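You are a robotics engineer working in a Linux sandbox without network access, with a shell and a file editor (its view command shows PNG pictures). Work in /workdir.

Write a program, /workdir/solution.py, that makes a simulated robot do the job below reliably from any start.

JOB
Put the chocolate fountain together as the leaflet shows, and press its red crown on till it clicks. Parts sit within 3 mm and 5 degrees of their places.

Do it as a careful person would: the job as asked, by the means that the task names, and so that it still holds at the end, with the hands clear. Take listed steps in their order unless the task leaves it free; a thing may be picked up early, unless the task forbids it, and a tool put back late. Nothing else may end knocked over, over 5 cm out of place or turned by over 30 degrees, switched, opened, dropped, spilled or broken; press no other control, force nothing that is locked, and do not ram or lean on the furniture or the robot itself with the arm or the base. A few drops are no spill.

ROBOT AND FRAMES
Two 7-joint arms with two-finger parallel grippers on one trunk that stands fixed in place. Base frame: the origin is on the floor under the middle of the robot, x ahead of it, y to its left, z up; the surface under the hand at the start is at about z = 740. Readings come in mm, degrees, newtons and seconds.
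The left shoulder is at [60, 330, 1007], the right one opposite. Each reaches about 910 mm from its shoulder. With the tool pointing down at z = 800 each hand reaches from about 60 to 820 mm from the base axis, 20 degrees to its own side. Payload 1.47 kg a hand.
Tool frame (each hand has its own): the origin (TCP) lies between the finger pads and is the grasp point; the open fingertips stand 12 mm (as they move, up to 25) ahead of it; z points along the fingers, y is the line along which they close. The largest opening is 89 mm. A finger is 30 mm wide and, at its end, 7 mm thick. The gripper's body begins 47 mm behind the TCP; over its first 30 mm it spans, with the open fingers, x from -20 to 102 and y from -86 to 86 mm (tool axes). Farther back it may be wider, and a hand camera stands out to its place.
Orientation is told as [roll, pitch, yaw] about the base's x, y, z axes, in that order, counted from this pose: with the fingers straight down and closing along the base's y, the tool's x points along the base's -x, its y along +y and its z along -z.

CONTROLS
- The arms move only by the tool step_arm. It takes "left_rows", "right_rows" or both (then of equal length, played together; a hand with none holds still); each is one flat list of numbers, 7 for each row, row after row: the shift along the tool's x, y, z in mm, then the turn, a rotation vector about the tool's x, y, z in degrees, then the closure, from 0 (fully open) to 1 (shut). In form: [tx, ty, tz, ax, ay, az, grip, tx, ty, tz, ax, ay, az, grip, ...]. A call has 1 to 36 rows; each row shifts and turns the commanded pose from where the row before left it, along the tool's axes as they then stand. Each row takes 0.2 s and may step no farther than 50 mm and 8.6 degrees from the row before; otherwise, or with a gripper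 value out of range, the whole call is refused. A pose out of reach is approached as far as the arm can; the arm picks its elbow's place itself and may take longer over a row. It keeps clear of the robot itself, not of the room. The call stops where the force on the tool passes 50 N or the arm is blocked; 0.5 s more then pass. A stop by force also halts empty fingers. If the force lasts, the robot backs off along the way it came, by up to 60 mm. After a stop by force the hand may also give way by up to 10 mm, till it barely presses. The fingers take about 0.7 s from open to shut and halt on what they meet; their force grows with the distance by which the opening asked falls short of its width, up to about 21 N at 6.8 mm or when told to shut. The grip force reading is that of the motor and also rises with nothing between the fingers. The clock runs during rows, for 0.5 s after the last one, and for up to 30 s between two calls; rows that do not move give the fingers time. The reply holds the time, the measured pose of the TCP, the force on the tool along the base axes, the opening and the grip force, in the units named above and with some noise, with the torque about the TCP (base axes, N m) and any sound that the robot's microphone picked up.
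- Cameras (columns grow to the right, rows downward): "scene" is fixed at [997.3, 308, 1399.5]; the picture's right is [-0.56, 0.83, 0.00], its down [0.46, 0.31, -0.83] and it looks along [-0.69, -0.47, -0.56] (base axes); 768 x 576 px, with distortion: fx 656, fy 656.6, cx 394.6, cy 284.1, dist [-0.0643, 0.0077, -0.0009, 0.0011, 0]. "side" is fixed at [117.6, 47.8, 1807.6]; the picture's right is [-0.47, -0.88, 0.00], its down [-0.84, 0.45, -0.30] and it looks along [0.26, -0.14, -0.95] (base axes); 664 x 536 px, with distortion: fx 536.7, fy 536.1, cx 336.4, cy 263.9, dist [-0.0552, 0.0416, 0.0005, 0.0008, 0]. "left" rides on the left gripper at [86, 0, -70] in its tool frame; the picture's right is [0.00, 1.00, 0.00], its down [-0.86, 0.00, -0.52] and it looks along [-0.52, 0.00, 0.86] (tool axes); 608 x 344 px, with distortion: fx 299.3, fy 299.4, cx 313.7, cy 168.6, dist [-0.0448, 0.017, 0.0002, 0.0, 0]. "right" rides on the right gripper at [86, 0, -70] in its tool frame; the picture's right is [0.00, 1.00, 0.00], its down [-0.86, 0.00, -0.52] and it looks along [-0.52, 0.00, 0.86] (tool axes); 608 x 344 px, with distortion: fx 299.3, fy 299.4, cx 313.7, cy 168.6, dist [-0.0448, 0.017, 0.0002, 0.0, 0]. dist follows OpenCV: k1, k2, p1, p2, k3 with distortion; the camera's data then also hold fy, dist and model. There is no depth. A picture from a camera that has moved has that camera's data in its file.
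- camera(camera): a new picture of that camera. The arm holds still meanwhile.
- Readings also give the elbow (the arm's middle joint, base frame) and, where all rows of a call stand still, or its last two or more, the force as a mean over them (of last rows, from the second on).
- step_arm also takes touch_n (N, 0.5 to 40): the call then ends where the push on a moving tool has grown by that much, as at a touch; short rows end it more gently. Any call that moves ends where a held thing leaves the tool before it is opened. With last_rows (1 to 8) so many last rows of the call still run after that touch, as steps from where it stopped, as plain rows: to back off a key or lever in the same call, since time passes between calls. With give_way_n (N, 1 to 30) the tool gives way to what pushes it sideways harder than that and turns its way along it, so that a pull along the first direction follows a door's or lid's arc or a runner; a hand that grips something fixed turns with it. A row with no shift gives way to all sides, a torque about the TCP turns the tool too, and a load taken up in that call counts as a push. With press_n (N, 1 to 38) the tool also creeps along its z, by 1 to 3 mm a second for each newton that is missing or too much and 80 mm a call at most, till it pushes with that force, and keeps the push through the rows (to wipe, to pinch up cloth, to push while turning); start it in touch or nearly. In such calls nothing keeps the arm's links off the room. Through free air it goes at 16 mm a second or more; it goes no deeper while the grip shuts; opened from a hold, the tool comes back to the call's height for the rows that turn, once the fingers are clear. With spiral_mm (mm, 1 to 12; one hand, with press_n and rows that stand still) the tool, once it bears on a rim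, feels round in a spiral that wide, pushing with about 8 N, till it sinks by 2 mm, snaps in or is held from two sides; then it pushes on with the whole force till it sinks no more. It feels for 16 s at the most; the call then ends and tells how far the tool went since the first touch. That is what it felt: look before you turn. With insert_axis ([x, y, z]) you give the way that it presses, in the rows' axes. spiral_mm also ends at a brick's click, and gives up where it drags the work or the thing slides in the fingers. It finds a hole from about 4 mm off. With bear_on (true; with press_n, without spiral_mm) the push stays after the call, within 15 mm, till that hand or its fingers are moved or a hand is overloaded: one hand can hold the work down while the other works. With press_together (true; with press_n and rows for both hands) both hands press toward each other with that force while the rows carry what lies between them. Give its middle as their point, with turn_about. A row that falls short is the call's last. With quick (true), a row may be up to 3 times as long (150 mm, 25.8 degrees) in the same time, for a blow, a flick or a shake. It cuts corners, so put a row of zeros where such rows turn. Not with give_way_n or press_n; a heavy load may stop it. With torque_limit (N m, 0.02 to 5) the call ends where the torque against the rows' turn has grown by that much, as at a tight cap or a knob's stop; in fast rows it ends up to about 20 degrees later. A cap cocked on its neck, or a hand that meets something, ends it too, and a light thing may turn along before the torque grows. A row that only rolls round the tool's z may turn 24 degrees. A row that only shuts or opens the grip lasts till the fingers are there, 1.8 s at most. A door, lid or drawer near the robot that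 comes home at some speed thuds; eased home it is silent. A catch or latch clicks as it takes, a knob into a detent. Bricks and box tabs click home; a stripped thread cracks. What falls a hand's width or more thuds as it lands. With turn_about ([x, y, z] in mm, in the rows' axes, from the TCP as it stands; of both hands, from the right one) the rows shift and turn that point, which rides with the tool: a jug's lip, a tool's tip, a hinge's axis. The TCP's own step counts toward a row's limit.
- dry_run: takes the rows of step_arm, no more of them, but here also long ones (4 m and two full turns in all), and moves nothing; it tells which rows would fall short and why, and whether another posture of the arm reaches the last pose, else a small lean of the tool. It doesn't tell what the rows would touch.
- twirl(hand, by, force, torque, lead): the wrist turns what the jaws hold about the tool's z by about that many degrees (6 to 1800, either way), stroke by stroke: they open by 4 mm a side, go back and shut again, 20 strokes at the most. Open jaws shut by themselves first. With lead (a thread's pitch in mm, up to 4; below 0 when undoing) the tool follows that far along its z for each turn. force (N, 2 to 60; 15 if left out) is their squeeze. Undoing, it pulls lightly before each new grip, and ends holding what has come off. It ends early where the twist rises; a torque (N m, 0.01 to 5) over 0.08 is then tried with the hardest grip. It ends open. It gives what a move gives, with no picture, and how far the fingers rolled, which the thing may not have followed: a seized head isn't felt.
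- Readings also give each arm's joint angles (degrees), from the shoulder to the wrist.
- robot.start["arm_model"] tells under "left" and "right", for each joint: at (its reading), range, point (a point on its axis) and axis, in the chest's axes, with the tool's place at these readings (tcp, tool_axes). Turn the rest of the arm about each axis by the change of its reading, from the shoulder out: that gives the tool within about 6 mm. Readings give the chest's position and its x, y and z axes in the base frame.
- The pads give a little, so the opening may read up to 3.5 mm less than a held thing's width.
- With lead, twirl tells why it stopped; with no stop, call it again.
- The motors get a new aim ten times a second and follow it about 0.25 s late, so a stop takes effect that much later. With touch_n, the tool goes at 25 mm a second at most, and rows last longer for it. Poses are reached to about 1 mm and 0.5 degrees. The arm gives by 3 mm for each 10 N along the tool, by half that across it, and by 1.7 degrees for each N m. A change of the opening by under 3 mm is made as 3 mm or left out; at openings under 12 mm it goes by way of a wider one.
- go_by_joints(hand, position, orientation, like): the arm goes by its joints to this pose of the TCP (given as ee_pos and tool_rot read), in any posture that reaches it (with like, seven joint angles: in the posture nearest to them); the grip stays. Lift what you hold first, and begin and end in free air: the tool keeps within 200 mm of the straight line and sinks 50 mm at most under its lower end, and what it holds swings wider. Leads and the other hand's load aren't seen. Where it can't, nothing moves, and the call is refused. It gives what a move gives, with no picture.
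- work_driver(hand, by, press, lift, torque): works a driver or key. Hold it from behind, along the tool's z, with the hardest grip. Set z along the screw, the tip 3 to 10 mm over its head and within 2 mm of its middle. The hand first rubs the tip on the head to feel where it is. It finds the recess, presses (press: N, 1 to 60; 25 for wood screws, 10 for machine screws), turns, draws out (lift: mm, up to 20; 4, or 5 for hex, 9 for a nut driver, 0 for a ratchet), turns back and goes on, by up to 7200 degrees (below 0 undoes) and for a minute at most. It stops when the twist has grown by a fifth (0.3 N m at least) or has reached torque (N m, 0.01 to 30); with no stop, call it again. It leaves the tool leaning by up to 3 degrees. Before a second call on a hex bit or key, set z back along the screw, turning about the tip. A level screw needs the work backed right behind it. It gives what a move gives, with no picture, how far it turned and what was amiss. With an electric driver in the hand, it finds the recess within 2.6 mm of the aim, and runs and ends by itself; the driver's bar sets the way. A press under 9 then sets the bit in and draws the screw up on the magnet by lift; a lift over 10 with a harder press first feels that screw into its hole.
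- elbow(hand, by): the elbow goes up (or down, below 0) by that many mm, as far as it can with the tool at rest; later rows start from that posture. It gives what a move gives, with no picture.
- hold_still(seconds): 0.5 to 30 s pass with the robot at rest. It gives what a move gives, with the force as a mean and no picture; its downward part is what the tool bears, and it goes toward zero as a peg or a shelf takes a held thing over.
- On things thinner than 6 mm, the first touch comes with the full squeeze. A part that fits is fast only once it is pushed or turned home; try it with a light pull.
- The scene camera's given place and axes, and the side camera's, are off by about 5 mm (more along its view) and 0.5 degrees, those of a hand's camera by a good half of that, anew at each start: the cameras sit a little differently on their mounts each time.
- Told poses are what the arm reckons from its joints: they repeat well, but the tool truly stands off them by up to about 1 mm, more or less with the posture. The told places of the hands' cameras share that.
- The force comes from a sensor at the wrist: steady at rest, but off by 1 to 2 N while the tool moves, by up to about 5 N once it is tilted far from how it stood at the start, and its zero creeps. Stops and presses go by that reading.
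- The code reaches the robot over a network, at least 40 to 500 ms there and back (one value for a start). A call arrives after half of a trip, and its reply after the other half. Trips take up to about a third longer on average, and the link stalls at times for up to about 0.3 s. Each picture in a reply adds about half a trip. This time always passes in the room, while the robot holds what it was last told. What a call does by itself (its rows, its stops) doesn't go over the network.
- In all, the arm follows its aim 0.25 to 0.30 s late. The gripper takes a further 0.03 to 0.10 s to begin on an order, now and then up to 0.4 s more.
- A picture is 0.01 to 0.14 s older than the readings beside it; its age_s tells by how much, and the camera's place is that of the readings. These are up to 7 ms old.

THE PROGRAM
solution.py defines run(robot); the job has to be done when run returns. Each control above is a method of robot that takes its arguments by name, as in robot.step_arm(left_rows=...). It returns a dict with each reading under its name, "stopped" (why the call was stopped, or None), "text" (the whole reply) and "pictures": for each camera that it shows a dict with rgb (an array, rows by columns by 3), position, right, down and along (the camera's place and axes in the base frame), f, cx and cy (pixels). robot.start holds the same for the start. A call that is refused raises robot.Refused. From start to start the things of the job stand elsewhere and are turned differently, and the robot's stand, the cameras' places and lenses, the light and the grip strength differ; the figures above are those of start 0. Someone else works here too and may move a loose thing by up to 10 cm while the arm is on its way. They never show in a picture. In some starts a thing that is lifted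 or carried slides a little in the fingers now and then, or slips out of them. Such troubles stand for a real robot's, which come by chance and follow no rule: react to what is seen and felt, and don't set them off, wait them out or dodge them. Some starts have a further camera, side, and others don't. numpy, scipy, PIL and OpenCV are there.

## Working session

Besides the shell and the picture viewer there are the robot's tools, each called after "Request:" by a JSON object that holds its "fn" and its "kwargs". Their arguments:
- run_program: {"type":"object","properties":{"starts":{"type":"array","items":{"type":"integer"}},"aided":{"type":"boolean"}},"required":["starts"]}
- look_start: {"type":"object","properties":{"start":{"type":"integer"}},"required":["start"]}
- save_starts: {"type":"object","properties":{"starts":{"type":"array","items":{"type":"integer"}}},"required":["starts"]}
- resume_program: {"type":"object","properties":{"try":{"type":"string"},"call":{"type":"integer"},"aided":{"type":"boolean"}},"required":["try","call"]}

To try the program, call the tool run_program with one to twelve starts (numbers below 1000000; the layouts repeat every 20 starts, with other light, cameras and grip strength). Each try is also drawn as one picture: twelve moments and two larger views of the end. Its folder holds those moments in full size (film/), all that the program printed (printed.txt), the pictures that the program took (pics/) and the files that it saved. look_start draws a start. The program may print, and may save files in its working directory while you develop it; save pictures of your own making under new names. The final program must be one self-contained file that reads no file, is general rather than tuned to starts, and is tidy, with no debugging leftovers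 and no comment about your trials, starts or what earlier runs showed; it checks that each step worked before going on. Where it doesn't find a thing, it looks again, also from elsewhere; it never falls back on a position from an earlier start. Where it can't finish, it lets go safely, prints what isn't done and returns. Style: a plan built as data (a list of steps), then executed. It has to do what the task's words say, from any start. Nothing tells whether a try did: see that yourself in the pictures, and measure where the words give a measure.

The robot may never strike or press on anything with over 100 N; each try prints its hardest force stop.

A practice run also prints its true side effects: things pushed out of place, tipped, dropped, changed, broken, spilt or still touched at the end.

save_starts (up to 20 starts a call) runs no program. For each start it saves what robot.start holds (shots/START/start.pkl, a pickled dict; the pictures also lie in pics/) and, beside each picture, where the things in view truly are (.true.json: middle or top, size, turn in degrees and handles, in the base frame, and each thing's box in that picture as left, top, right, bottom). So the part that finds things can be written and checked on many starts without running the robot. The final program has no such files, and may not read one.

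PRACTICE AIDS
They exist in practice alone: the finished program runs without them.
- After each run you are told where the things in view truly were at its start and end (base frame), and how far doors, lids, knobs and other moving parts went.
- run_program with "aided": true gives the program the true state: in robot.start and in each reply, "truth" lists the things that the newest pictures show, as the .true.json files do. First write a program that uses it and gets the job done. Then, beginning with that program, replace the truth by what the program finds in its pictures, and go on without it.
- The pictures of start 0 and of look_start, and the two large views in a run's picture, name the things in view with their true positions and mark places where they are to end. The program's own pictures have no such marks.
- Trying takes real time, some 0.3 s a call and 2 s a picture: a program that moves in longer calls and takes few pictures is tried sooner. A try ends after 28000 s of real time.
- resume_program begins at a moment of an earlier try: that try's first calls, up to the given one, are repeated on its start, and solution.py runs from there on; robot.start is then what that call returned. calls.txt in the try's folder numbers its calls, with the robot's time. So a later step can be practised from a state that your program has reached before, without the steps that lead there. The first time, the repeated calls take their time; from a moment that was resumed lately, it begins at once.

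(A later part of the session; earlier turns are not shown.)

```bash
cd /workdir && cat src/f_arms.py src/g_plan.py src/h_motion.py
```

```text
# -------------------------------------------------------------------------------------------------------- arms

# For each link, balls (ahead, outward, up, radius) about the shoulder that enclose it when all joints read zero.
LINK_BALLS = [
    [(0, 0, 0, 52), (0, -35, 0, 50)],
    [(0, -95, 0, 50), (0, -92, 65, 50), (0, -88, 125, 48), (0, -10, 130, 50), (0, 0, 180, 47)],
    [(2, 0, 235, 48), (25, -5, 280, 48), (52, -5, 293, 48), (52, 35, 293, 48)],
    [(52, 95, 293, 46), (15, 88, 335, 46), (-25, 72, 378, 46), (-25, 5, 378, 46), (-25, 0, 430, 46),
     (-25, 0, 480, 46)],
    [(-25, 35, 525, 38), (-25, 72, 580, 34), (-25, 68, 635, 42)],
    [(-25, 15, 635, 44), (-25, -25, 635, 44), (-65, 0, 630, 44), (-101, 0, 622, 44), (-101, 0, 680, 40)],
]
LINK_DOUBT = 10.0
PALM_BALLS = [(0, -30, -70, 23), (0, 0, -70, 23), (0, 30, -70, 23), (0, -25, -100, 30), (0, 25, -100, 30),
              (0, -18, -130, 36), (0, 18, -130, 36), (0, 0, -168, 42), (-40, -12, -92, 19), (-40, 12, -92, 19),
              (-40, 0, -108, 21), (92, 0, -80, 19), (68, 0, -103, 13), (48, 0, -117, 14)]


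def hand_balls(opening):
    """Balls (x, y, z, radius) in the tool's frame that enclose the hand."""
    inner, tip = opening / 2, fingertip(opening)
    finger = ([(x, inner + 4, tip - 4, 4) for x in (-11, 0, 11)]
              + [(x, inner + 7, tip - back, 7) for x in (-8, 8) for back in (15, 28)]
              + [(0, inner + 13, tip - 42, 14), (0, inner / 2 + 36, -40, 17), (0, inner / 2 + 44, -60, 20)])
    return np.vstack([PALM_BALLS, finger, np.multiply(finger, [1, -1, 1, 1])])


class Arm:
    """One arm's kinematics; joint angles come as arrays with seven of them in the last axis."""

    def __init__(self, start, hand):
        model = start["arm_model"][hand]
        chest = Pose(np.array(start["chest position"], float), np.array(start["chest axes"], float).T)
        self.rest, self.limits = np.array(model["at"]), np.array(model["range"]).T
        self.points, self.axes = chest.outward(np.array(model["point"])), unit(np.array(model["axis"]) @ chest.R.T)
        self.crosses = np.cross(np.eye(3), self.axes[:, None])
        self.tool_at_rest = chest @ Pose(np.array(model["tcp"]), turn(turn_vector(np.array(model["tool_axes"]).T)))
        self.shoulder, self.side = self.points[0], np.sign(model["point"][0][1])
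        self.centres = [link.inward(np.array(balls)[:, :3] * [1, self.side, 1] @ chest.R.T + self.shoulder)
                        for link, balls in zip(self.links(np.zeros(7)), LINK_BALLS)]
        self.radii = np.vstack(LINK_BALLS)[:, 3] + LINK_DOUBT

    def links(self, joints):
        """How each link has moved from where the model tells it."""
        angles, links = np.radians(joints - self.rest)[..., None, None], [ORIGIN]
        for k, (cross, point) in enumerate(zip(self.crosses, self.points)):
            R = np.eye(3) + np.sin(angles[..., k, :, :]) * cross + (1 - np.cos(angles[..., k, :, :])) * (cross @ cross)
            links.append(links[-1] @ Pose(point - R @ point, R))
        return links[1:]

    def tool(self, joints):
        return self.links(joints)[-1] @ self.tool_at_rest

    def balls(self, joints, tool_balls):
        """Centres and radii of the arm's balls, followed by those that ride on the tool."""
        links = self.links(joints)
        centres = [link.outward(points) for link, points in zip(links, self.centres)]
        centres.append((links[-1] @ self.tool_at_rest).outward(tool_balls[:, :3]))
        return np.concatenate(centres, -2), np.concatenate([self.radii, tool_balls[:, 3]])

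    def jacobian(self, joints):
        links = self.links(joints)
        tool = links[-1] @ self.tool_at_rest
        axes = np.stack([link.R @ axis for link, axis in zip(links, self.axes)], -2)
        levers = np.stack([tool.p - link.p - link.R @ point for link, point in zip(links, self.points)], -2)
        return tool, np.concatenate([np.cross(axes, levers) / 300, axes], -1)

    def solve(self, goal, joints, rounds):
        """Moves the joints by least steps, as step_arm does, to the goal; also tells which got there."""
        for _ in range(rounds):
            tool, slopes = self.jacobian(joints)
            twist = np.cross(tool.R, goal.R, axis=-2).sum(-1) / 2
            miss = np.concatenate([(goal.p - tool.p) / 300, twist], -1)
            normal = np.swapaxes(slopes, -1, -2) @ slopes + 3e-4 * np.eye(6)
            step = np.degrees(slopes @ np.linalg.solve(normal, miss[..., None]))[..., 0]
            joints = joints + step / np.maximum(length(step) / 30, 1)[..., None]
        tool = self.tool(joints)
        return joints, (length(goal.p - tool.p) < 1) & (np.abs(goal.R - tool.R).max((-1, -2)) < 0.01)

    def strain(self, joints):
        """The cost of standing near the joints' limits, near a singular posture, or with the wrist bent back."""
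        room = np.minimum(joints - self.limits[0], self.limits[1] - joints).min(-1)
        agility = np.linalg.svd(self.jacobian(joints)[1], compute_uv=False)[..., -1]
        cost = 30 * ramp(room, 25, 6) + 40 * ramp(agility, 0.3, 0.1) + 35 * (joints[..., 5] < 0)
        return np.where((room > 6) & (joints[..., 3] > 35) & (joints[..., 5] < 140) & (agility > 0.08), cost, np.inf)


# -------------------------------------------------------------------------------------------------------- room

TABLE_WIDTH = 880.0
WALL_GAP = 10.0
WAY_MARGIN = 22.0


class Room:
    """What the arms must keep clear of, and the planning of their postures and ways.

    The table stands against a wall on its right and has an armchair on its left.
    """

    def __init__(self, start):
        self.arms = {hand: Arm(start, hand) for hand in HANDS}
        self.joints = {hand: np.array(start[f"{hand}_joint angles"]) for hand in HANDS}
        self.pole = np.array(start["chest position"][:2]) + [-80, 0]
        self.bodies, self.floor = {}, TABLE_Z
        self.random = np.random.default_rng(0)
        centres, radii = self.arm_balls("right")
        self.wall = np.min(centres[:, 1] - radii)

    @property
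    def middle(self):
        """The y of the table's middle."""
        return self.wall + WALL_GAP + TABLE_WIDTH / 2

    @contextmanager
    def keeping_above(self, height):
        """While it isn't known where everything stands, the arms stay above all of it."""
        self.floor = TABLE_Z + height
        try:
            yield
        finally:
            self.floor = TABLE_Z

    def arm_balls(self, hand, postures=None):
        postures = np.array([self.joints[hand]] if postures is None else postures)
        centres, radii = self.arms[hand].balls(postures, hand_balls(FULL_OPENING))
        return centres.reshape(-1, 3), np.tile(radii, len(postures))

    def distance(self, points, ignore=()):
        """How far the points are from the furniture and the things on the table."""
        chair = self.wall + WALL_GAP + TABLE_WIDTH
        distance = np.minimum.reduce([points[..., 2] - np.where(points[..., 0] > 200, self.floor, TABLE_Z),
                                      points[..., 1] - self.wall,
                                      box_distance(points, [430, chair, 0], [1500, chair + 900, 990]),
                                      length(points[..., :2] - self.pole) - 30])
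        for body in self.bodies.values():
            if body.name not in ignore:
                near = length(points - body.middle) < body.shape.reach + 140
                distance[near] = np.minimum(distance[near], body.shape.distance(body.pose.inward(points[near])))
        return distance

    def gaps(self, hand, joints, tool_balls, ignore=(), avoid=None):
        """The free space about each ball of the arm; what rides on the tool may touch the ignored bodies.

        avoid: postures of the other arm to keep clear of, in place of the one that it has.
        """
        arm = self.arms[hand]
        centres, radii = arm.balls(joints, tool_balls)
        count = len(arm.radii)
        distance = np.concatenate([self.distance(centres[..., :count, :]),
                                   self.distance(centres[..., count:, :], ignore)], -1)
        for other, stand in self.arms.items():
            first = count - 8 if other == hand else 0
            column = np.hypot(length(centres[..., first:, :2] - stand.shoulder[:2]),
                              np.maximum(centres[..., first:, 2] - stand.shoulder[2], 0)) - 70
            distance[..., first:] = np.minimum(distance[..., first:], column)
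            if other != hand and (avoid is None or len(avoid)):
                others, sizes = self.arm_balls(other, avoid)
                apart = cdist(centres.reshape(-1, 3), others) - sizes - 15
                distance = np.minimum(distance, apart.min(1).reshape(distance.shape))
        return distance - radii

    def postures(self, hand, track, tool_balls, touching=(), costs=0.0, margin=0.0, avoid=None):
        """Ways to follow one of the tracks, the best first: (cost, which track, joints at each of its poses).

        track: the tool's successive poses, each an array with one entry for each alternative.
        touching: for the last poses, the names of the bodies that the tool may touch there.
        """
        arm, count = self.arms[hand], len(track[0].p)
        stages = list(zip(track, [()] * (len(track) - len(touching)) + list(touching)))
        spare = np.min([(self.distance(poses.outward(tool_balls[:, :3]), ignore) - tool_balls[:, 3]).min(1)
                        for poses, ignore in stages], 0)
        costs = np.broadcast_to(costs, count)
        which = np.array([k for k in np.argsort(costs, kind="stable") if spare[k] > margin][:72], int)
        which = np.repeat(which, max(10, 500 // (len(which) + 1)))
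        if len(which) == 0:
            return []
        bearing = np.degrees(np.arctan2(*(track[0].p[which] - arm.shoulder)[:, 1::-1].T))
        joints = [0, -10, 0, 110, 0, 70, 0] + self.random.normal(size=(len(which), 7)) * [10, 20, 10, 20, 50, 25, 120]
        joints[:, :3] += np.outer(self.random.uniform(-100, 100, len(which)), [1, 0, -1])
        joints[:, 0] -= bearing
        joints[::8] = self.joints[hand]
        joints, reached = arm.solve(track[0][which], joints, 25)
        ways, which = (joints[reached, None] + 180) % 360 - 180, which[reached]
        burden = np.zeros(len(which))
        for poses, ignore in stages:
            joints, reached = arm.solve(poses[which], ways[:, -1], 5)
            gaps = self.gaps(hand, joints, tool_balls, ignore, avoid)
            arm_gap, tool_gap = gaps[:, :len(arm.radii)].min(1), gaps[:, len(arm.radii):].min(1)
            cost = arm.strain(joints) + 60 * ramp(arm_gap, 50, 0) ** 2 + 40 * ramp(tool_gap, 20, 0) ** 2
            burden = np.maximum(burden, cost)
            good = (reached & (arm_gap > 0) & (tool_gap > margin) & np.isfinite(burden)
                    & (np.abs(joints - ways[:, -1]).max(1) < 45))
            ways, which, burden = np.hstack([ways, joints[:, None]])[good], which[good], burden[good]
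        cost = burden + costs[which] + 0.12 * length(ways[:, 0] - self.joints[hand])
        return [(cost[k], which[k], ways[k, 1:]) for k in np.argsort(cost)]

    def is_open(self, hand, start, goal, tool_balls, axis):
        """Whether the straight way between two postures is free, and keeps the held part's axis near upright."""
        joints = np.linspace(start, goal, int(np.abs(goal - start).max() / 2.5) + 3)
        gaps = self.gaps(hand, joints, tool_balls)
        if np.any(gaps < np.minimum(WAY_MARGIN, np.minimum(gaps[0], gaps[-1]) - 2)):
            return False
        if axis is None:
            return True
        rise = (self.arms[hand].tool(joints).R @ axis)[:, 2]
        return rise.min() > min(np.cos(np.radians(18)), rise[0] - 0.02, rise[-1] - 0.02)

    def route(self, hand, goal, tool_balls, axis=None):
        """Postures to pass through, on straight ways in joint space, to the goal; None if none are found."""
        arm, start = self.arms[hand], self.joints[hand]
        if self.is_open(hand, start, goal, tool_balls, axis):
            return [goal]
        share = np.clip(self.random.uniform(-0.2, 1.2, (300, 1)), 0, 1)
        scatter = self.random.normal(size=(300, 7)) * self.random.uniform(0, 30, (300, 1))
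        joints = start + share * (goal - start) + scatter
        tools = arm.tool(joints).shifted(np.outer(self.random.uniform(0, 220, 300), UP))
        if axis is not None:
            tools.R = aligning(tools.R @ axis, UP) @ tools.R
        joints, reached = arm.solve(tools, joints, 12)
        good = reached & np.isfinite(arm.strain(joints)) & (self.gaps(hand, joints, tool_balls).min(1) > WAY_MARGIN)
        nodes = np.vstack([start, goal, joints[good]])
        apart = cdist(nodes, nodes)
        weights, checked = apart + apart ** 2 / 400 + 30, set()
        while len(checked) < 250:
            before = dijkstra(weights, indices=1, return_predecessors=True)[1]
            if before[0] < 0:
                break
            way = [0]
            while way[-1] != 1:
                way.append(before[way[-1]])
            for a, b in zip(way, way[1:]):
                if (a, b) not in checked and not self.is_open(hand, nodes[a], nodes[b], tool_balls, axis):
                    weights[a, b] = weights[b, a] = 0
                checked.add((a, b))
            if all(weights[a, b] for a, b in zip(way, way[1:])):
                return list(nodes[way[1:]])
        return None


# -------------------------------------------------------------------------------------------------------- plan

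@dataclass(frozen=True)
class Grasp:
    """A way to hold a part.

    width: between the fingers. floor: the height of the fingertips over the part's bottom.
    tilt: of the tool from the part's axis; below zero, the camera is uppermost. cost: against other grasps.
    short: how far above its seat the part has to be let go, for the hand to stay off the tower.
    """
    width: float
    floor: float
    tilt: float
    cost: float = 0.0
    short: float = 0.0

    @property
    def held(self):
        """The part's pose in the tool's frame."""
        sine, cosine = np.sin(np.radians(self.tilt)), np.cos(np.radians(self.tilt))
        up, ahead = np.array([-sine, 0, -cosine]), np.array([-cosine, 0, sine])
        side, steep = -1 if self.tilt < 0 else 1, abs(self.tilt) > 45
        corner = np.array([side * PAD_HALF_WIDTH, 0, fingertip(self.width)])
        inset = 2 * PAD_HALF_WIDTH * max(cosine, 0) - 8 if steep else PAD_HALF_WIDTH * (1 - abs(self.tilt) / 45) ** 2
        return Pose(corner + side * inset * ahead - self.floor * up, np.array([ahead, np.cross(up, ahead), up]).T)

    @property
    def opening(self):
        return min(self.width + 26, FULL_OPENING)


def from_above(width, floor):
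    return tuple(Grasp(width, floor, tilt, cost) for tilt, cost in ((0, 0), (15, 25), (30, 50), (45, 90)))


def from_aside(width, floor, tilts=(-75, -60, -90, 75)):
    """Grasps for a part that has fallen over."""
    return tuple(Grasp(width, floor, tilt, 300 + abs(tilt + 75)) for tilt in tilts)


@dataclass(frozen=True)
class Step:
    """One step of the job.

    fit, seat: the heights of the part's bottom over the table where its fit gets tight, and when it is home.
    proud: how far above its seat it rests unpressed. sway: how far it is looked for turned in the fingers.
    nests: whether it goes into its bearer, and not over it.
    """
    action: str
    part: str
    onto: str
    fit: float
    seat: float
    grasps: tuple
    proud: float = 0.0
    sway: float = 15.0
    nests: bool = False


PLAN = [
    Step("place", "basin", "base", fit=84, seat=62, grasps=from_above(25, 7)[:3]),
    Step("place", "auger", "base", fit=99, seat=84,
         grasps=from_above(23.5, 114) + from_aside(23.5, 72) + from_aside(23.5, 98, (-90, -105))),
    Step("place", "tower", "basin", fit=84, seat=66,
         grasps=from_above(33.4, 130) + from_aside(39.3, 96) + from_aside(33.4, 130, (-75, -90, -105))),
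    Step("place", "large tier", "tower", fit=140, seat=108,
         grasps=(Grasp(53.6, 23, 45), Grasp(53.6, 23, 0, 200, short=42), Grasp(53.6, 23, 20, 220, short=40))),
    Step("place", "middle tier", "tower", fit=175, seat=143,
         grasps=(Grasp(48, 20, 0, short=8), Grasp(48, 20, 15, 25, short=7), *from_above(48, 20)[2:])),
    Step("place", "small tier", "tower", fit=212, seat=178, grasps=from_above(43.5, 17)),
    Step("place", "crown", "tower", fit=226.5, seat=214, grasps=from_above(55.5, 14), proud=1.5),
    Step("press", "crown", "tower", fit=226.5, seat=214, grasps=from_above(46, 30)),
    Step("place", "guide", "crown", fit=244.5, seat=230, grasps=from_above(15.6, 18) + from_aside(15.6, 18),
         sway=0, nests=True),
]


# ------------------------------------------------------------------------------------------------------ motion

BEARINGS = np.arange(0.0, 360.0, 15.0)


class Setback(Exception):
    """Something that didn't work, and can be tried afresh."""


class NoWay(Setback):
    """An arm can't get where it should."""


class Motion:
    """The robot's readings, moves and pictures. orders: the tools' commanded poses, from which the rows count."""

    def __init__(self, robot):
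        self.robot, self.state, self.room = robot, dict(robot.start), Room(robot.start)
        self.closure = {hand: float(np.clip(1 - self.opening(hand) / FULL_OPENING, 0, 1)) for hand in HANDS}
        self.mounts = dict.fromkeys([*HANDS, "scene", "side"], ORIGIN)
        self.orders = {hand: self.tool(hand) for hand in HANDS}
        self.load = dict.fromkeys(HANDS)
        self.clicks = 0

    def call(self, control, **arguments):
        """Runs a control; returns why it was stopped, if it was."""
        reply = getattr(self.robot, control)(**arguments)
        self.state.update(reply)
        self.room.joints = {hand: np.array(self.state[f"{hand}_joint angles"]) for hand in HANDS}
        self.clicks += bool(re.search(r"heard:.*(snap|click)", reply["text"]))
        return reply["stopped"]

    def note_order(self, hand, pose):
        """Blends the pose that was asked for, None after a stop, with the measured one, which moves in small steps."""
        tool = self.tool(hand)
        trusted = pose and length(pose.p - tool.p) < 1.6
        self.orders[hand] = pose.shifted(0.35 * (tool.p - pose.p)) if trusted else tool

    def tool(self, hand):
        R = Rotation.from_euler("xyz", self.state[f"{hand}_tool_rot"], degrees=True).as_matrix()
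        return Pose(np.array(self.state[f"{hand}_ee_pos"], float), R @ TOOL_DOWN)

    def opening(self, hand):
        return self.state[f"{hand}_gripper_width"]

    def force(self, hand):
        return np.array(self.state[f"{hand}_contact_force"], float)

    def view(self, camera):
        """The newest picture of a camera."""
        picture, arms = self.state["pictures"][camera], [self.room.arm_balls(hand) for hand in HANDS if hand != camera]
        if camera in HANDS:
            return View(camera, picture, arms, self.mounts, self.tool(camera).p, self.opening(camera))
        return View(camera, picture, arms, self.mounts)

    def look(self, camera):
        self.call("camera", camera=camera)
        return self.view(camera)

    def play(self, hand, rows, **options):
        flat = [float(number) for row in rows for number in (*row, self.closure[hand])]
        return self.call("step_arm", **{f"{hand}_rows": flat}, **options)

    def grip(self, hand, opening):
        self.closure[hand] = float(np.clip(1 - opening / FULL_OPENING, 0, 1))
        self.play(hand, np.zeros((2, 6)))

    def move(self, hand, goal, stride=20.0, **options):
        """Moves the tool on a straight line; returns why it was stopped, if it was."""
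        way, stopped = self.orders[hand].inverse() @ goal, None
        twist = turn_vector(way.R)
        count = int(max(length(way.p) / stride, length(twist) / 5)) + 1
        shifts = way.p @ turn(np.outer(np.arange(count), twist / count)) / count
        for rows in np.array_split(np.hstack([shifts, np.tile(twist / count, (count, 1))]), (count + 35) // 36):
            stopped = stopped or self.play(hand, rows, **options)
        self.note_order(hand, None if stopped else goal)
        return stopped

    def tool_balls(self, hand):
        balls, load = hand_balls(self.opening(hand)), self.load[hand]
        if load is None:
            return balls
        carried = load.shape.balls()
        return np.vstack([balls, np.column_stack([load.pose.outward(carried[:, :3]), carried[:, 3]])])

    def travel(self, hand, choices, goals):
        """Goes by the joints to one of the goals, in the best posture that can be reached; returns which goal."""
        arm, load = self.room.arms[hand], self.load[hand]
        for _, which, postures in choices[:3] + choices[3:60:8]:
            way = self.room.route(hand, postures[0], self.tool_balls(hand), load and load.pose.axis)
            if way is None:
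                continue
            stops = []
            for start, end in zip([self.room.joints[hand]] + way, way):
                carried = length(arm.tool(end).p - arm.tool(start).p) if load else 0
                count = max(np.abs(end - start).max() / 60, carried / 50)
                stops += list(np.linspace(start, end, int(count) + 2)[1:])
            try:
                for joints in stops:
                    pose = goals[which] if joints is stops[-1] else arm.tool(joints)
                    angles = Rotation.from_matrix(pose.R @ TOOL_DOWN).as_euler("xyz", degrees=True)
                    stopped = self.call("go_by_joints", hand=hand, position=pose.p.tolist(),
                                        orientation=angles.tolist(), like=joints.tolist())
                    self.note_order(hand, None if stopped else pose)
                    if stopped:
                        raise Setback(f"the {hand} arm was {stopped}")
            except self.robot.Refused:
                continue
            return which
        raise NoWay(f"the {hand} arm finds no free way")

    def look_at(self, hand, point, distance, bearing=None, tilt=0.0, avoid=None):
        """Takes a picture of a point from about that distance, bearing and tilt of the tool."""
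        bearings, tilts, distances = grid(BEARINGS, [0, 15, 30, 45], [distance, 1.2 * distance]).T
        R = about_vertical(bearings) @ turn(np.outer(tilts, [0, -1, 0])) @ TOOL_DOWN
        goals = Pose(point - R @ CAMERA.p - distances[:, None] * (R @ CAMERA.axis), R)
        costs = np.abs(tilts - tilt) + 100 * (distances / distance - 1)
        if bearing is not None:
            costs += np.abs((bearings - bearing + 180) % 360 - 180)
        self.travel(hand, self.room.postures(hand, [goals], self.tool_balls(hand), (), costs, 20, avoid), goals)
        return self.look(hand)
```

```bash
cd /workdir && cat src/j_work.py; cat dev/dbg.py dev/off.py
```

```text
# ---------------------------------------------------------------------------------------------------- assembling

HOVER = 100.0
LIFT = 70.0
ABOVE = 22.0
NEAR_AXIS = 60.0
PECKS = ring(0.3 * np.sqrt(np.arange(15)), 0, 2.4 * np.arange(15))
PRESSES = (12, 18, 26, 34)
TOLERANCE = 3.0
LEAN_TOLERANCE = 5.0
ATTEMPTS = 8


class Assembler(Sight):
    """Carries out the steps of the plan. hand, grasp: those of the step under way; homes: where the parts stood."""

    def __init__(self, robot):
        super().__init__(robot)
        self.hand, self.grasp, self.homes, self.pressed = HANDS[0], None, {}, set()

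    def note(self, *words):
        pass

    def on_axis(self, height):
        return np.array([*self.stack[0].pose.p[:2], TABLE_Z + height])

    def off_axis(self, point):
        return length((point - self.on_axis(0))[:2])

    def above(self, step, height):
        """The point at that height on the axis of the part that takes the step's part."""
        return np.array([*self.bodies[step.onto].pose.p[:2], TABLE_Z + height])

    @property
    def summit(self):
        """The height of the fountain so far."""
        return max(body.top[2] for body in self.stack) - TABLE_Z

    @property
    def held(self):
        """The pose of the part in the fingers."""
        return self.tool(self.hand) @ self.load[self.hand].pose

    @property
    def height(self):
        return self.held.p[2] - TABLE_Z

    @staticmethod
    def tools_for(held, points, axis=UP):
        """The tool's poses, for each point one for each bearing, in which the held part has its bottom there."""
        points = np.atleast_2d(points)
        bearings = BEARINGS + np.degrees(np.arctan2(axis[1], axis[0]))
        R = aligning(UP, axis) @ about_vertical(np.tile(bearings, len(points)))
        return Pose(np.repeat(points, len(BEARINGS), 0), R) @ held.inverse()

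    def nearest_tool(self, held, point, axis=UP):
        """Of those poses, the one that takes the least turn from the present one."""
        R = self.orders[self.hand].R
        R = aligning(R @ held.axis, axis) @ R
        return Pose(point - R @ held.p, R)

    def picking(self, hand, step, grasp, avoid=None):
        pose = self.bodies[step.part].pose
        grips = self.tools_for(grasp.held, pose.p, pose.axis)
        track = [grips.shifted(-HOVER * grips.axis), grips, grips.shifted(LIFT * UP)]
        near = [step.part, "peg"] + [body.name for body in self.stack if self.off_axis(pose.p) < 15]
        return self.room.postures(hand, track, hand_balls(grasp.opening), [near, near], avoid=avoid), track[0]

    def placing(self, hand, step, grasp, held, avoid=None):
        heights = (self.summit + ABOVE, step.seat + grasp.short)
        track = [self.tools_for(held, self.on_axis(height)) for height in heights]
        touching = [[step.part], [step.part] + [body.name for body in self.stack]]
        return self.room.postures(hand, track, hand_balls(grasp.opening), touching, avoid=avoid), track[0]

    def choose(self, step):
        """The hand and grasp that suit both ends of the way best, and the arm's postures there."""
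        best, across = (np.inf,), self.bodies[step.part].pose.p[1] - self.stack[0].pose.p[1]
        for grasp in step.grasps:
            for hand, arm in self.room.arms.items():
                cost = grasp.cost + max(-arm.side * across, 0) / 8
                picks = self.picking(hand, step, grasp, [])[0] if cost < best[0] else []
                places = self.placing(hand, step, grasp, grasp.held, [])[0] if picks else []
                if places and cost + picks[0][0] + places[0][0] < best[0]:
                    best = cost + picks[0][0] + places[0][0], hand, grasp, np.vstack([picks[0][2], places[0][2]])
        if len(best) == 1:
            raise Setback(f"no hand can bring the {step.part} to the fountain")
        return best[1:]

    def stand_by(self, avoid):
        """Puts the idle hand where it sees the fountain and is out of the other's way."""
        room, hand, point = self.room, other_hand(self.hand), self.on_axis(140)
        sight = (self.tool(hand) @ CAMERA).inward(point)
        clear = room.gaps(hand, room.joints[hand][None], self.tool_balls(hand), avoid=avoid)[0]
        if clear.min() < 10 or length(sight[:2]) > 0.25 * sight[2] or not 300 < sight[2] < 520:
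            self.look_at(hand, point, 380, -room.arms[hand].side * 80, 30, np.vstack([avoid, room.joints[self.hand]]))

    def pick(self, step):
        hand, body = self.hand, self.bodies[step.part]
        self.grip(hand, self.grasp.opening)
        self.travel(hand, *self.picking(hand, step, self.grasp))
        for back, stride, touch_n in ((25, 20, 8), (0, 4, 5), (0, 2, 5)):
            view = self.look(hand)
            if not self.confirm([view], self.together(step.part)):
                self.lost.add(step.part)
            self.check_table(view)
            if self.lost:
                raise Setback(f"the {min(self.lost)} isn't where it was")
            goal = self.nearest_tool(self.grasp.held, body.pose.p, body.pose.axis)
            if self.move(hand, goal.shifted(-back * goal.axis), stride, touch_n=touch_n):
                self.lost.add(step.part)
                raise Setback(f"the hand met something on its way to the {step.part}")
        self.note("at grip", goal.p - self.tool(hand).p)
        self.grip(hand, 0)
        self.note("closed", self.opening(hand), self.force(hand))
        if abs(self.opening(hand) - self.grasp.width) > 3.5:
            self.lost.add(step.part)
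            raise Setback(f"the fingers didn't get the {step.part}")
        if body.pose.lean < 3 and body.pose.p[2] < TABLE_Z + 12:
            self.homes[step.part] = body.pose.p
        pose, self.clicks = self.tool(hand).inverse() @ self.bodies.pop(step.part).pose, 0
        self.load[hand] = Body(step.part, Pose(pose.p * [1, 0, 1], pose.R))
        self.rise()
        self.see_load(step, [self.look(hand)])

    def rise(self):
        """Lifts the hand clear of the table's things, and what it holds off the fountain."""
        tool, height, load = self.tool(self.hand), LIFT, self.load[self.hand]
        if self.off_axis(tool.p) < NEAR_AXIS:
            top = max(body.top[2] for body in self.bodies.values() if self.off_axis(body.pose.p) < NEAR_AXIS)
            height = max(top + ABOVE - (self.held.p[2] if load else tool.p[2] - 35), 30 if load else LIFT)
        for _ in range(2):
            if not self.move(self.hand, tool.shifted(height * UP), 8):
                break

    @property
    def holds(self):
        return self.load[self.hand] is not None and abs(self.opening(self.hand) - self.grasp.width) < 5

    def check_held(self, step):
        if not self.holds:
            raise Setback(f"the {step.part} has left the fingers")

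    def look_around(self):
        """Pictures from the working hand and, from two sides, of the fountain."""
        return [self.look(camera) for camera in (self.hand, other_hand(self.hand), "scene")]

    def find_stack(self, views):
        """Corrects where the stack stands by a fine search, which the double edges of rims can't mislead."""
        shifts = grid(span(7, 0.7), span(7, 0.7), [0])
        for part in self.stack:
            part.pose = Pose(self.on_axis(part.pose.p[2] - TABLE_Z), part.pose.R)
        scores = self.score(views, self.stack, shifts) - 0.002 * length(shifts)
        self.note("find stack", scores.max(), shifts[scores.argmax()])
        if scores.max() < LIKELY:
            self.lost.add("base")
            raise Setback("the fountain isn't where it was")
        for part in self.stack:
            part.pose = part.pose.shifted(shifts[scores.argmax()])

    def fit_with_stack(self, views, body, its_freedom, free_views):
        """Measures a part and the stack together, so that the cameras' own errors cancel."""
        freedoms = [its_freedom, freedom(self.stack, [2, 2, 0, 0, 0, 0])]
        freedoms += [freedom(self.stack[k:], [0.4, 0.4, 0, 0, 0, 0]) for k in range(1, len(self.stack))]
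        fit(list(product(views, [body, *self.stack])), freedoms, self.others([body]), free_views,
            reaches=(3, 2, 2, 1.5, 1.5, 1.5))

    def see_load(self, step, views):
        """Measures how the part sits in the fingers and, given more views than the hand's own, the stack."""
        self.check_held(step)
        load, tool = self.load[self.hand], views[0].tool
        pads = tool.shifted(10 * tool.axis)
        level, down = grid(span(8, 1.0), span(14, 1.0)).T
        slides = np.outer(level, np.cross(tool.R[:, 1], self.held.axis)) - np.outer(down, self.held.axis)
        pivots = grid([0], span(step.sway, 3.0), [0])
        poses = [pads @ Pose(ORIGIN.p, R) @ pads.inverse() @ tool @ load.pose for R in turn(pivots)]
        costs = 0.01 * np.abs(level) + 0.005 * (np.abs(down) + length(pivots)[:, None])
        body = self.best_match(views, load.name, poses, slides, costs)
        in_fingers = [body], pads, [2, 0.15, 2, 0.3, step.sway / 5, 0.3]
        fit([(views[0], body)], [in_fingers], self.others([body]))
        self.note("slide", load.name, body.pose.p - self.held.p)
        load.pose = tool.inverse() @ body.pose
        if views[1:]:
            self.find_stack(views)
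            self.fit_with_stack(views, body, in_fingers, views[1:])
            load.pose = tool.inverse() @ body.pose
            self.note("stack", step.onto, self.bodies[step.onto].pose.p, [view.offset for view in views[1:]])
        self.note("load", load.name, self.score(views, [body])[0], body.pose.lean)

    def bring(self, point, stride=1.5, touch_n=4):
        """Moves the held part's bottom to the point, upright; tells whether it got there without a touch."""
        return not self.move(self.hand, self.nearest_tool(self.load[self.hand].pose, point), stride, touch_n=touch_n)

    def push(self, force):
        down = self.tool(self.hand).R.T @ -UP
        self.play(self.hand, np.zeros((8, 6)), press_n=force, insert_axis=down.tolist())
        self.note_order(self.hand, None)

    def wrench(self):
        """The force on the held part, and the torque about its bottom in N mm."""
        force, torque = self.force(self.hand), np.array(self.state[f"{self.hand}_torque"])
        return np.array([force, 1000 * torque - np.cross(self.held.p - self.tool(self.hand).p, force)])

    def feel(self, step, free):
        """Rests the caught part on what it has met; what is felt then tells which way it has to go."""
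        self.push(3)
        force, torque = (self.wrench() - free) * [1, 1, 0]
        self.note("feel", force, np.cross(UP, torque), self.height)
        if length(force) > 1.5:
            return unit(force)
        return unit(np.cross(UP, torque)) * (-1 if step.nests else 1) * (length(torque) > 25)

    def lower(self, step, depth):
        """Lets the part down to the depth. Where it catches, it is tried again a little to the side that is felt.

        Once well on its bearer, a part that keeps sticking in the hand slides home better by itself.
        """
        gate, aside = step.fit, np.zeros(3)
        self.bring(self.above(step, self.summit + 10), 3)
        self.play(self.hand, np.zeros((3, 6)))
        free = self.wrench()
        if gate < self.summit - 20:
            if not self.bring(self.above(step, gate + 10)):
                gate = self.height
            self.see_load(step, self.look_around())
        for count, peck in enumerate(PECKS, 1):
            self.bring(self.above(step, gate + 3) + aside + peck, 3)
            self.note("gate", self.held.p - self.above(step, gate), aside + peck)
            if self.bring(self.above(step, gate - 4) + aside + peck, 0.5, 2) and self.height < gate - 1.5:
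                self.bring(self.above(step, depth - 2) + aside + peck)
            self.check_held(step)
            if self.height > depth + 2.5 and abs(self.height - gate) > 2.5:
                self.see_load(step, self.look_around())
            self.note("lower", self.held.p - self.above(step, depth), self.force(self.hand))
            if self.height < depth + 2.5 or count > 3 and self.height < step.fit - 5:
                return
            aside, gate = aside + 0.6 * self.feel(step, free), self.height
            self.move(self.hand, self.tool(self.hand).shifted(3 * UP))
            if count % 5 == 0:
                self.move(self.hand, self.tool(self.hand).shifted(12 * UP), 3, touch_n=4)
                self.see_load(step, self.look_around())
                aside = np.zeros(3)
        raise Setback(f"the {step.part} won't go down")

    def release(self, step):
        pose = self.held
        self.grip(self.hand, self.grasp.opening)
        self.load[self.hand], self.bodies[step.part] = None, Body(step.part, pose)
        self.rise()

    def inspect(self, step):
        """Measures where the part has come to rest; it is one of the stack if that is its seat."""
        body, views = self.bodies[step.part], self.look_around()
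        self.stack[:] = [part for part in self.stack if part is not body]
        self.find_stack(views)
        seated = Pose(self.on_axis(step.seat), aligning(body.pose.axis, UP) @ body.pose.R)
        heights = np.outer(np.arange(-3, self.summit - step.seat + 3), UP)
        body.pose = self.best_match(views, step.part, [seated], heights, 0.001 * heights[:, 2]).pose
        self.fit_with_stack(views, body, freedom([body], [2, 2, 3, 2, 2, 0]), views)
        self.note("seated", step.part, body.pose.p - self.on_axis(step.seat), body.pose.lean, self.score(views, [body])[0])
        if self.score(views, [body])[0] < LIKELY:
            self.lost.add(step.part)
            raise Setback(f"the {step.part} isn't on the fountain")
        if not self.accept(step):
            raise Setback(f"the {step.part} doesn't sit right")

    def accept(self, step):
        """Counts the part to the stack if it is on its seat, and tells whether it is."""
        body = self.bodies[step.part]
        miss = length(body.pose.p - self.above(step, step.seat + step.proud))
        if miss < TOLERANCE and body.pose.lean < LEAN_TOLERANCE:
            body.pose = Pose(self.on_axis(step.seat), aligning(body.pose.axis, UP) @ body.pose.R)
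            self.stack.append(body)
        return body in self.stack

    def carry_low(self, step):
        """Takes the held part low over the table to a free spot beside the fountain, and from there up and over it."""
        hand, radius = self.hand, SHAPES[step.part].radius
        spots = self.on_axis(LIFT + 10) + ring(self.stack[0].shape.radius + radius + 30, 0, np.radians(BEARINGS))
        costs = length(spots - self.held.p) / 4 + 60 * (spots[:, 0] < 270)
        for body in self.bodies.values():
            if body not in self.stack and body.name != "leaflet":
                costs += 30 * ramp(length((spots - body.middle)[:, :2]) - body.shape.radius - radius, 10, -20)
        over, home = (np.tile(self.on_axis(height), (len(spots), 1))
                      for height in (self.summit + ABOVE, step.seat + self.grasp.short))
        beside = spots * [1, 1, 0] + over * UP
        stages = [spots, (spots + beside) / 2, *np.linspace(beside, over, 5), home]
        track = [self.tools_for(self.load[hand].pose, points) for points in stages]
        balls = np.vstack([hand_balls(self.grasp.opening), self.tool_balls(hand)])
        ways = self.room.postures(hand, track, balls, [[part.name for part in self.stack]],
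                                  np.repeat(costs, len(BEARINGS)), margin=12)
        self.note("carry", ways[0][0] if ways else None, self.off_axis(self.held.p))
        which = self.travel(hand, ways, track[0])
        if self.move(hand, track[2][which]) or self.move(hand, track[-2][which]):
            raise Setback(f"the {step.part} didn't get over the fountain")

    def carry(self, step):
        """Brings the held part over the fountain, by the low way where there is one."""
        if self.height < self.summit:
            with suppress(NoWay):
                return self.carry_low(step)
        self.travel(self.hand, *self.placing(self.hand, step, self.grasp, self.load[self.hand].pose))

    def place(self, step):
        if not self.holds:
            if self.accept(step):
                return
            self.hand, self.grasp, postures = self.choose(step)
            self.note("choose", step.part, self.hand, self.grasp.tilt)
            self.stand_by(postures)
            self.pick(step)
        elif ways := self.placing(self.hand, step, self.grasp, self.load[self.hand].pose, [])[0]:
            self.stand_by(ways[0][2])
        self.carry(step)
        self.see_load(step, self.look_around())
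        self.lower(step, step.seat + step.proud + self.grasp.short)
        if self.off_axis(self.held.p) > 1:
            self.bring(self.on_axis(self.height + 0.5), 1, 3)
        self.release(step)
        self.inspect(step)

    def press(self, step):
        """Presses on the part's rim with the fingertips, harder each time, till it clicks."""
        grasp = next(grasp for grasp in step.grasps if grasp.tilt == self.grasp.tilt)
        hand, held = self.hand, grasp.held
        self.grip(hand, grasp.width)
        which = self.travel(hand, *self.placing(hand, step, grasp, held))
        self.find_stack(self.look_around())
        self.move(hand, self.tools_for(held, self.on_axis(step.seat + 10))[which], 6, touch_n=4)
        self.move(hand, self.tools_for(held, self.on_axis(step.seat - 2))[which], 2, touch_n=3)
        for force in PRESSES:
            if not self.clicks:
                self.push(force)
            self.note("press", force, (self.tool(hand) @ held).p - self.on_axis(step.seat), self.force(hand), self.clicks)
        self.rise()
        self.inspect(step)
        if not self.clicks:
            raise Setback(f"the {step.part} didn't click")
        self.pressed.add(step.part)

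    def set_down(self, step):
        """Puts the held part back where it stood."""
        hand, home = self.hand, self.homes[step.part]
        track = [self.tools_for(self.load[hand].pose, home + height * UP) for height in (LIFT, 0)]
        self.travel(hand, self.room.postures(hand, track, hand_balls(self.grasp.opening), [["peg"]]), track[0])
        for peck in PECKS:
            self.bring(home + peck + 20 * UP, 4, 8)
            self.bring(home + peck - 8 * UP)
            if not self.holds or self.held.p[2] < home[2] + 8:
                break
        self.release(step)

    def recover(self, step):
        """Gets the hand clear after a setback. A part that it still holds is put back, to be gripped afresh."""
        self.play(self.hand, np.zeros((3, 6)))
        if self.holds:
            self.rise()
            if not self.lost:
                self.set_down(step)
        elif self.load[self.hand]:
            self.note("slipped", step.part, self.held.p)
            self.release(step)
            if self.off_axis(self.bodies[step.part].pose.p) < NEAR_AXIS:
                self.inspect(step)
            else:
                self.lost.add(step.part)
        else:
            self.grip(self.hand, self.grasp.opening)
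            self.rise()

    def is_done(self, step):
        return self.bodies.get(step.part) in self.stack and (step.action == "place" or step.part in self.pressed)

    def pending(self, plan):
        return [step for step in plan if not self.is_done(step)]

    def carry_out(self, plan):
        """Works at the first step that isn't done, till none is left."""
        actions, attempts = {"place": self.place, "press": self.press}, dict.fromkeys(plan, 0)
        self.homes = {name: body.pose.p for name, body in self.bodies.items()}
        while self.pending(plan):
            step = self.pending(plan)[0]
            attempts[step] += 1
            if attempts[step] > ATTEMPTS:
                raise Setback(f"{ATTEMPTS} attempts to {step.action} the {step.part} have failed")
            try:
                self.find_lost(self.hand, step.part)
                actions[step.action](step)
            except Setback as setback:
                print(f"Trying again: {setback}.")
                with suppress(Setback):
                    self.recover(step)

    def withdraw(self, plan):
        """Puts down what the hand may still hold, and takes it away from the fountain."""
        hand = self.hand
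        with suppress(Setback, self.robot.Refused):
            if self.load[hand]:
                self.set_down(self.pending(plan)[0])
            if self.stack:
                self.look_at(hand, self.on_axis(140), 380, self.room.arms[hand].side * -80, 30)

# ---- development wrapper
import pickle, traceback
np.set_printoptions(precision=1, suppress=True, linewidth=200)
NAMES={'fountain base':'base','fountain basin':'basin','fountain auger':'auger','fountain tower':'tower','large fountain tier':'large tier','middle fountain tier':'middle tier','small fountain tier':'small tier','auger guide':'guide','fountain crown':'crown','drying peg':'peg','fountain leaflet':'leaflet'}
PP=lambda p:(p.p,p.R)
class Debug(Assembler):
    def __init__(self, robot, snap=None):
        self.n=0; self.log=[]; self.truth={}; self.marks=[]; self.snaps={}; self.lines=[]
        if snap: robot.start.update({k:v for k,v in snap['state'].items() if k not in robot.start})
        super().__init__(robot); self.keep(robot.start)
        self.log.append((None,{k:v for k,v in robot.start.items() if k not in('pictures','text')}))
        for c in robot.start.get('pictures') or []: self.log.append((c,self.small(c,robot.start)))
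        if snap:
            self.n=snap['n']; self.bodies.update({n:Body(n,Pose(*p)) for n,p in snap['bodies'].items()}); self.stack[:]=[self.bodies[n] for n in snap['stack']]
            self.mounts.update({h:Pose(*p) for h,p in snap['mounts'].items()}); self.room.wall=snap['wall']; self.closure=snap['closure']; self.lost=set(snap['lost']); self.hand=snap['hand']; self.grasp=snap['grasp'] and Grasp(*snap['grasp']); self.homes=snap.get('homes',{}); self.pressed=set(snap.get('pressed',()))
            self.load={h:b and Body(b[0],Pose(*b[1])) for h,b in snap['load'].items()}; self.clicks=snap['clicks']
    def small(self,c,st):
        d={k:v for k,v in st.items() if k not in('pictures','text','arm_model')}; p=dict(st['pictures'][c]); p['rgb']=cv2.imencode('.png',p['rgb'])[1]; d['pictures']={c:p}; d['n']=self.n; return d
    def keep(self,st):
        for t in st.get('truth') or []:
            n=NAMES.get(t['name'],t['name']); o=self.truth.get(n); self.truth[n]=t
            held=[b.name for b in self.load.values() if b]
            if o and n not in held and t['foot_top_z'][0]<790 and not o.get('held') and (length(np.subtract(o['centre'],t['centre']))>4 or abs(o['tilt']-t['tilt'])>4): self.say(f"!{self.n} MOVED {n} {o['centre']} -> {t['centre']} tilt {t['tilt']}")
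            t['held']=n in held
    def say(self,s):
        self.lines.append(s)
        if s[0]=='!' or VERBOSE: print(s)
    def call(self,control,**a):
        r=super().call(control,**a); self.n+=1
        if control=='camera': self.keep(self.state); self.log.append((a['camera'],self.small(a['camera'],self.state)))
        if r and 'as much as was asked' not in r and 'it sank' not in r: self.say(f'!{self.n} {control} STOP {r[:110]}')
        h=re.search(r'heard:.*',self.state['text'])
        if h: self.say(('' if 'snap' in h.group(0) else '!')+f'{self.n} {h.group(0)[:80]}')
        return r
    def note(self,*w):
        def f(x):
            if isinstance(x,(float,np.floating)): return f'{x:.2f}' if abs(x)<10 else f'{x:.1f}'
            if isinstance(x,np.ndarray): return '['+' '.join(f'{v:.2f}' if abs(v)<1 else f'{v:.1f}' for v in x.ravel())+']'
            if isinstance(x,(list,tuple)): return '('+' '.join(map(f,x))+')'
            return str(x)
        s=' '.join(map(f,w))
        t=self.truth.get(w[1]) if len(w)>1 and isinstance(w[1],str) else None
        if t and w[0] in('survey','confirm','again','stack','check'): s+=' err '+f(w[2][:2]-t['centre'][:2])
        if t and w[0]=='fallen': s+=' err '+f(w[2]-t['centre'])+f" tilt {t['tilt']}"
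        if t and w[0] in('seated',): s+=f" TRUE {f(np.subtract(t['centre'],self.truth['base']['centre'])[:2])} {t['foot_top_z'][0]-740} tilt {t['tilt']}"
        if t and w[0]=='load':
            for h,b in self.load.items():
                if b and b.name==w[1]: s+=' err '+f(Body(b.name,self.tool(h)@b.pose).middle-t['centre'])+f" tilt {t['tilt']}"
        self.say(f"{self.n} {self.state['clock']:.0f}s {s}")
        self.marks.append((len(self.log),w[0],{n:PP(b.pose) for n,b in self.bodies.items()},{h:b and (b.name,PP(b.pose)) for h,b in self.load.items()},{h:PP(p) for h,p in self.mounts.items()}))
        self.snap()
    def snap(self):
        self.snaps[self.n]=dict(n=self.n,bodies={n:PP(b.pose) for n,b in self.bodies.items()},stack=[b.name for b in self.stack],mounts={h:PP(p) for h,p in self.mounts.items()},wall=self.room.wall,closure=dict(self.closure),lost=set(self.lost),hand=self.hand,grasp=self.grasp and tuple(vars(self.grasp).values()),homes=dict(self.homes),pressed=set(self.pressed),clicks=self.clicks,
            load={h:b and (b.name,PP(b.pose)) for h,b in self.load.items()},state={k:v for k,v in self.state.items() if k not in('pictures','text','truth')})
    def recover(self,step):
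        self.lines.append(f'!{self.n} RECOVER {sys.exc_info()[1]}'); super().recover(step)
    def save(self):
        pickle.dump((self.log,self.marks),open('log.pkl','wb')); pickle.dump(self.snaps,open('snaps.pkl','wb')); open('notes.txt','w').write('\n'.join(self.lines)+'\n')
import sys
VERBOSE=False
_bring=Assembler.bring
def bring(self,point,*a,**k):
    d=point-self.held.p; r=_bring(self,point,*a,**k); self.lines.append(f"{self.n} bring {self.load[self.hand].name} by {np.round(d,1)} miss {np.round(self.held.p-point,2)} lean {self.held.lean:.2f} {'' if r else 'STOP'}"); return r
Debug.bring=bring
# an Assembler restored from a snapshot, without a robot
from vis import *
def restore(run,n):
    log,marks=pickle.load(open(f'/workdir/runs/{run}/log.pkl','rb')); snap=pickle.load(open(f'/workdir/runs/{run}/snaps.pkl','rb'))[n]
    st=dict(log[0][1]); st.update(snap['state']); a=Assembler(Fake(st))
    a.bodies.update({k:Body(k,Pose(*p)) for k,p in snap['bodies'].items()}); a.stack[:]=[a.bodies[k] for k in snap['stack']]
    a.mounts.update({h:Pose(*p) for h,p in snap['mounts'].items()}); a.room.wall=snap['wall']; a.hand=snap['hand']; a.grasp=snap['grasp'] and Grasp(*snap['grasp'])
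    a.load={h:b and Body(b[0],Pose(*b[1])) for h,b in snap['load'].items()}; a.lost=set(snap['lost']); a.homes=snap.get('homes',{})
    return a
```

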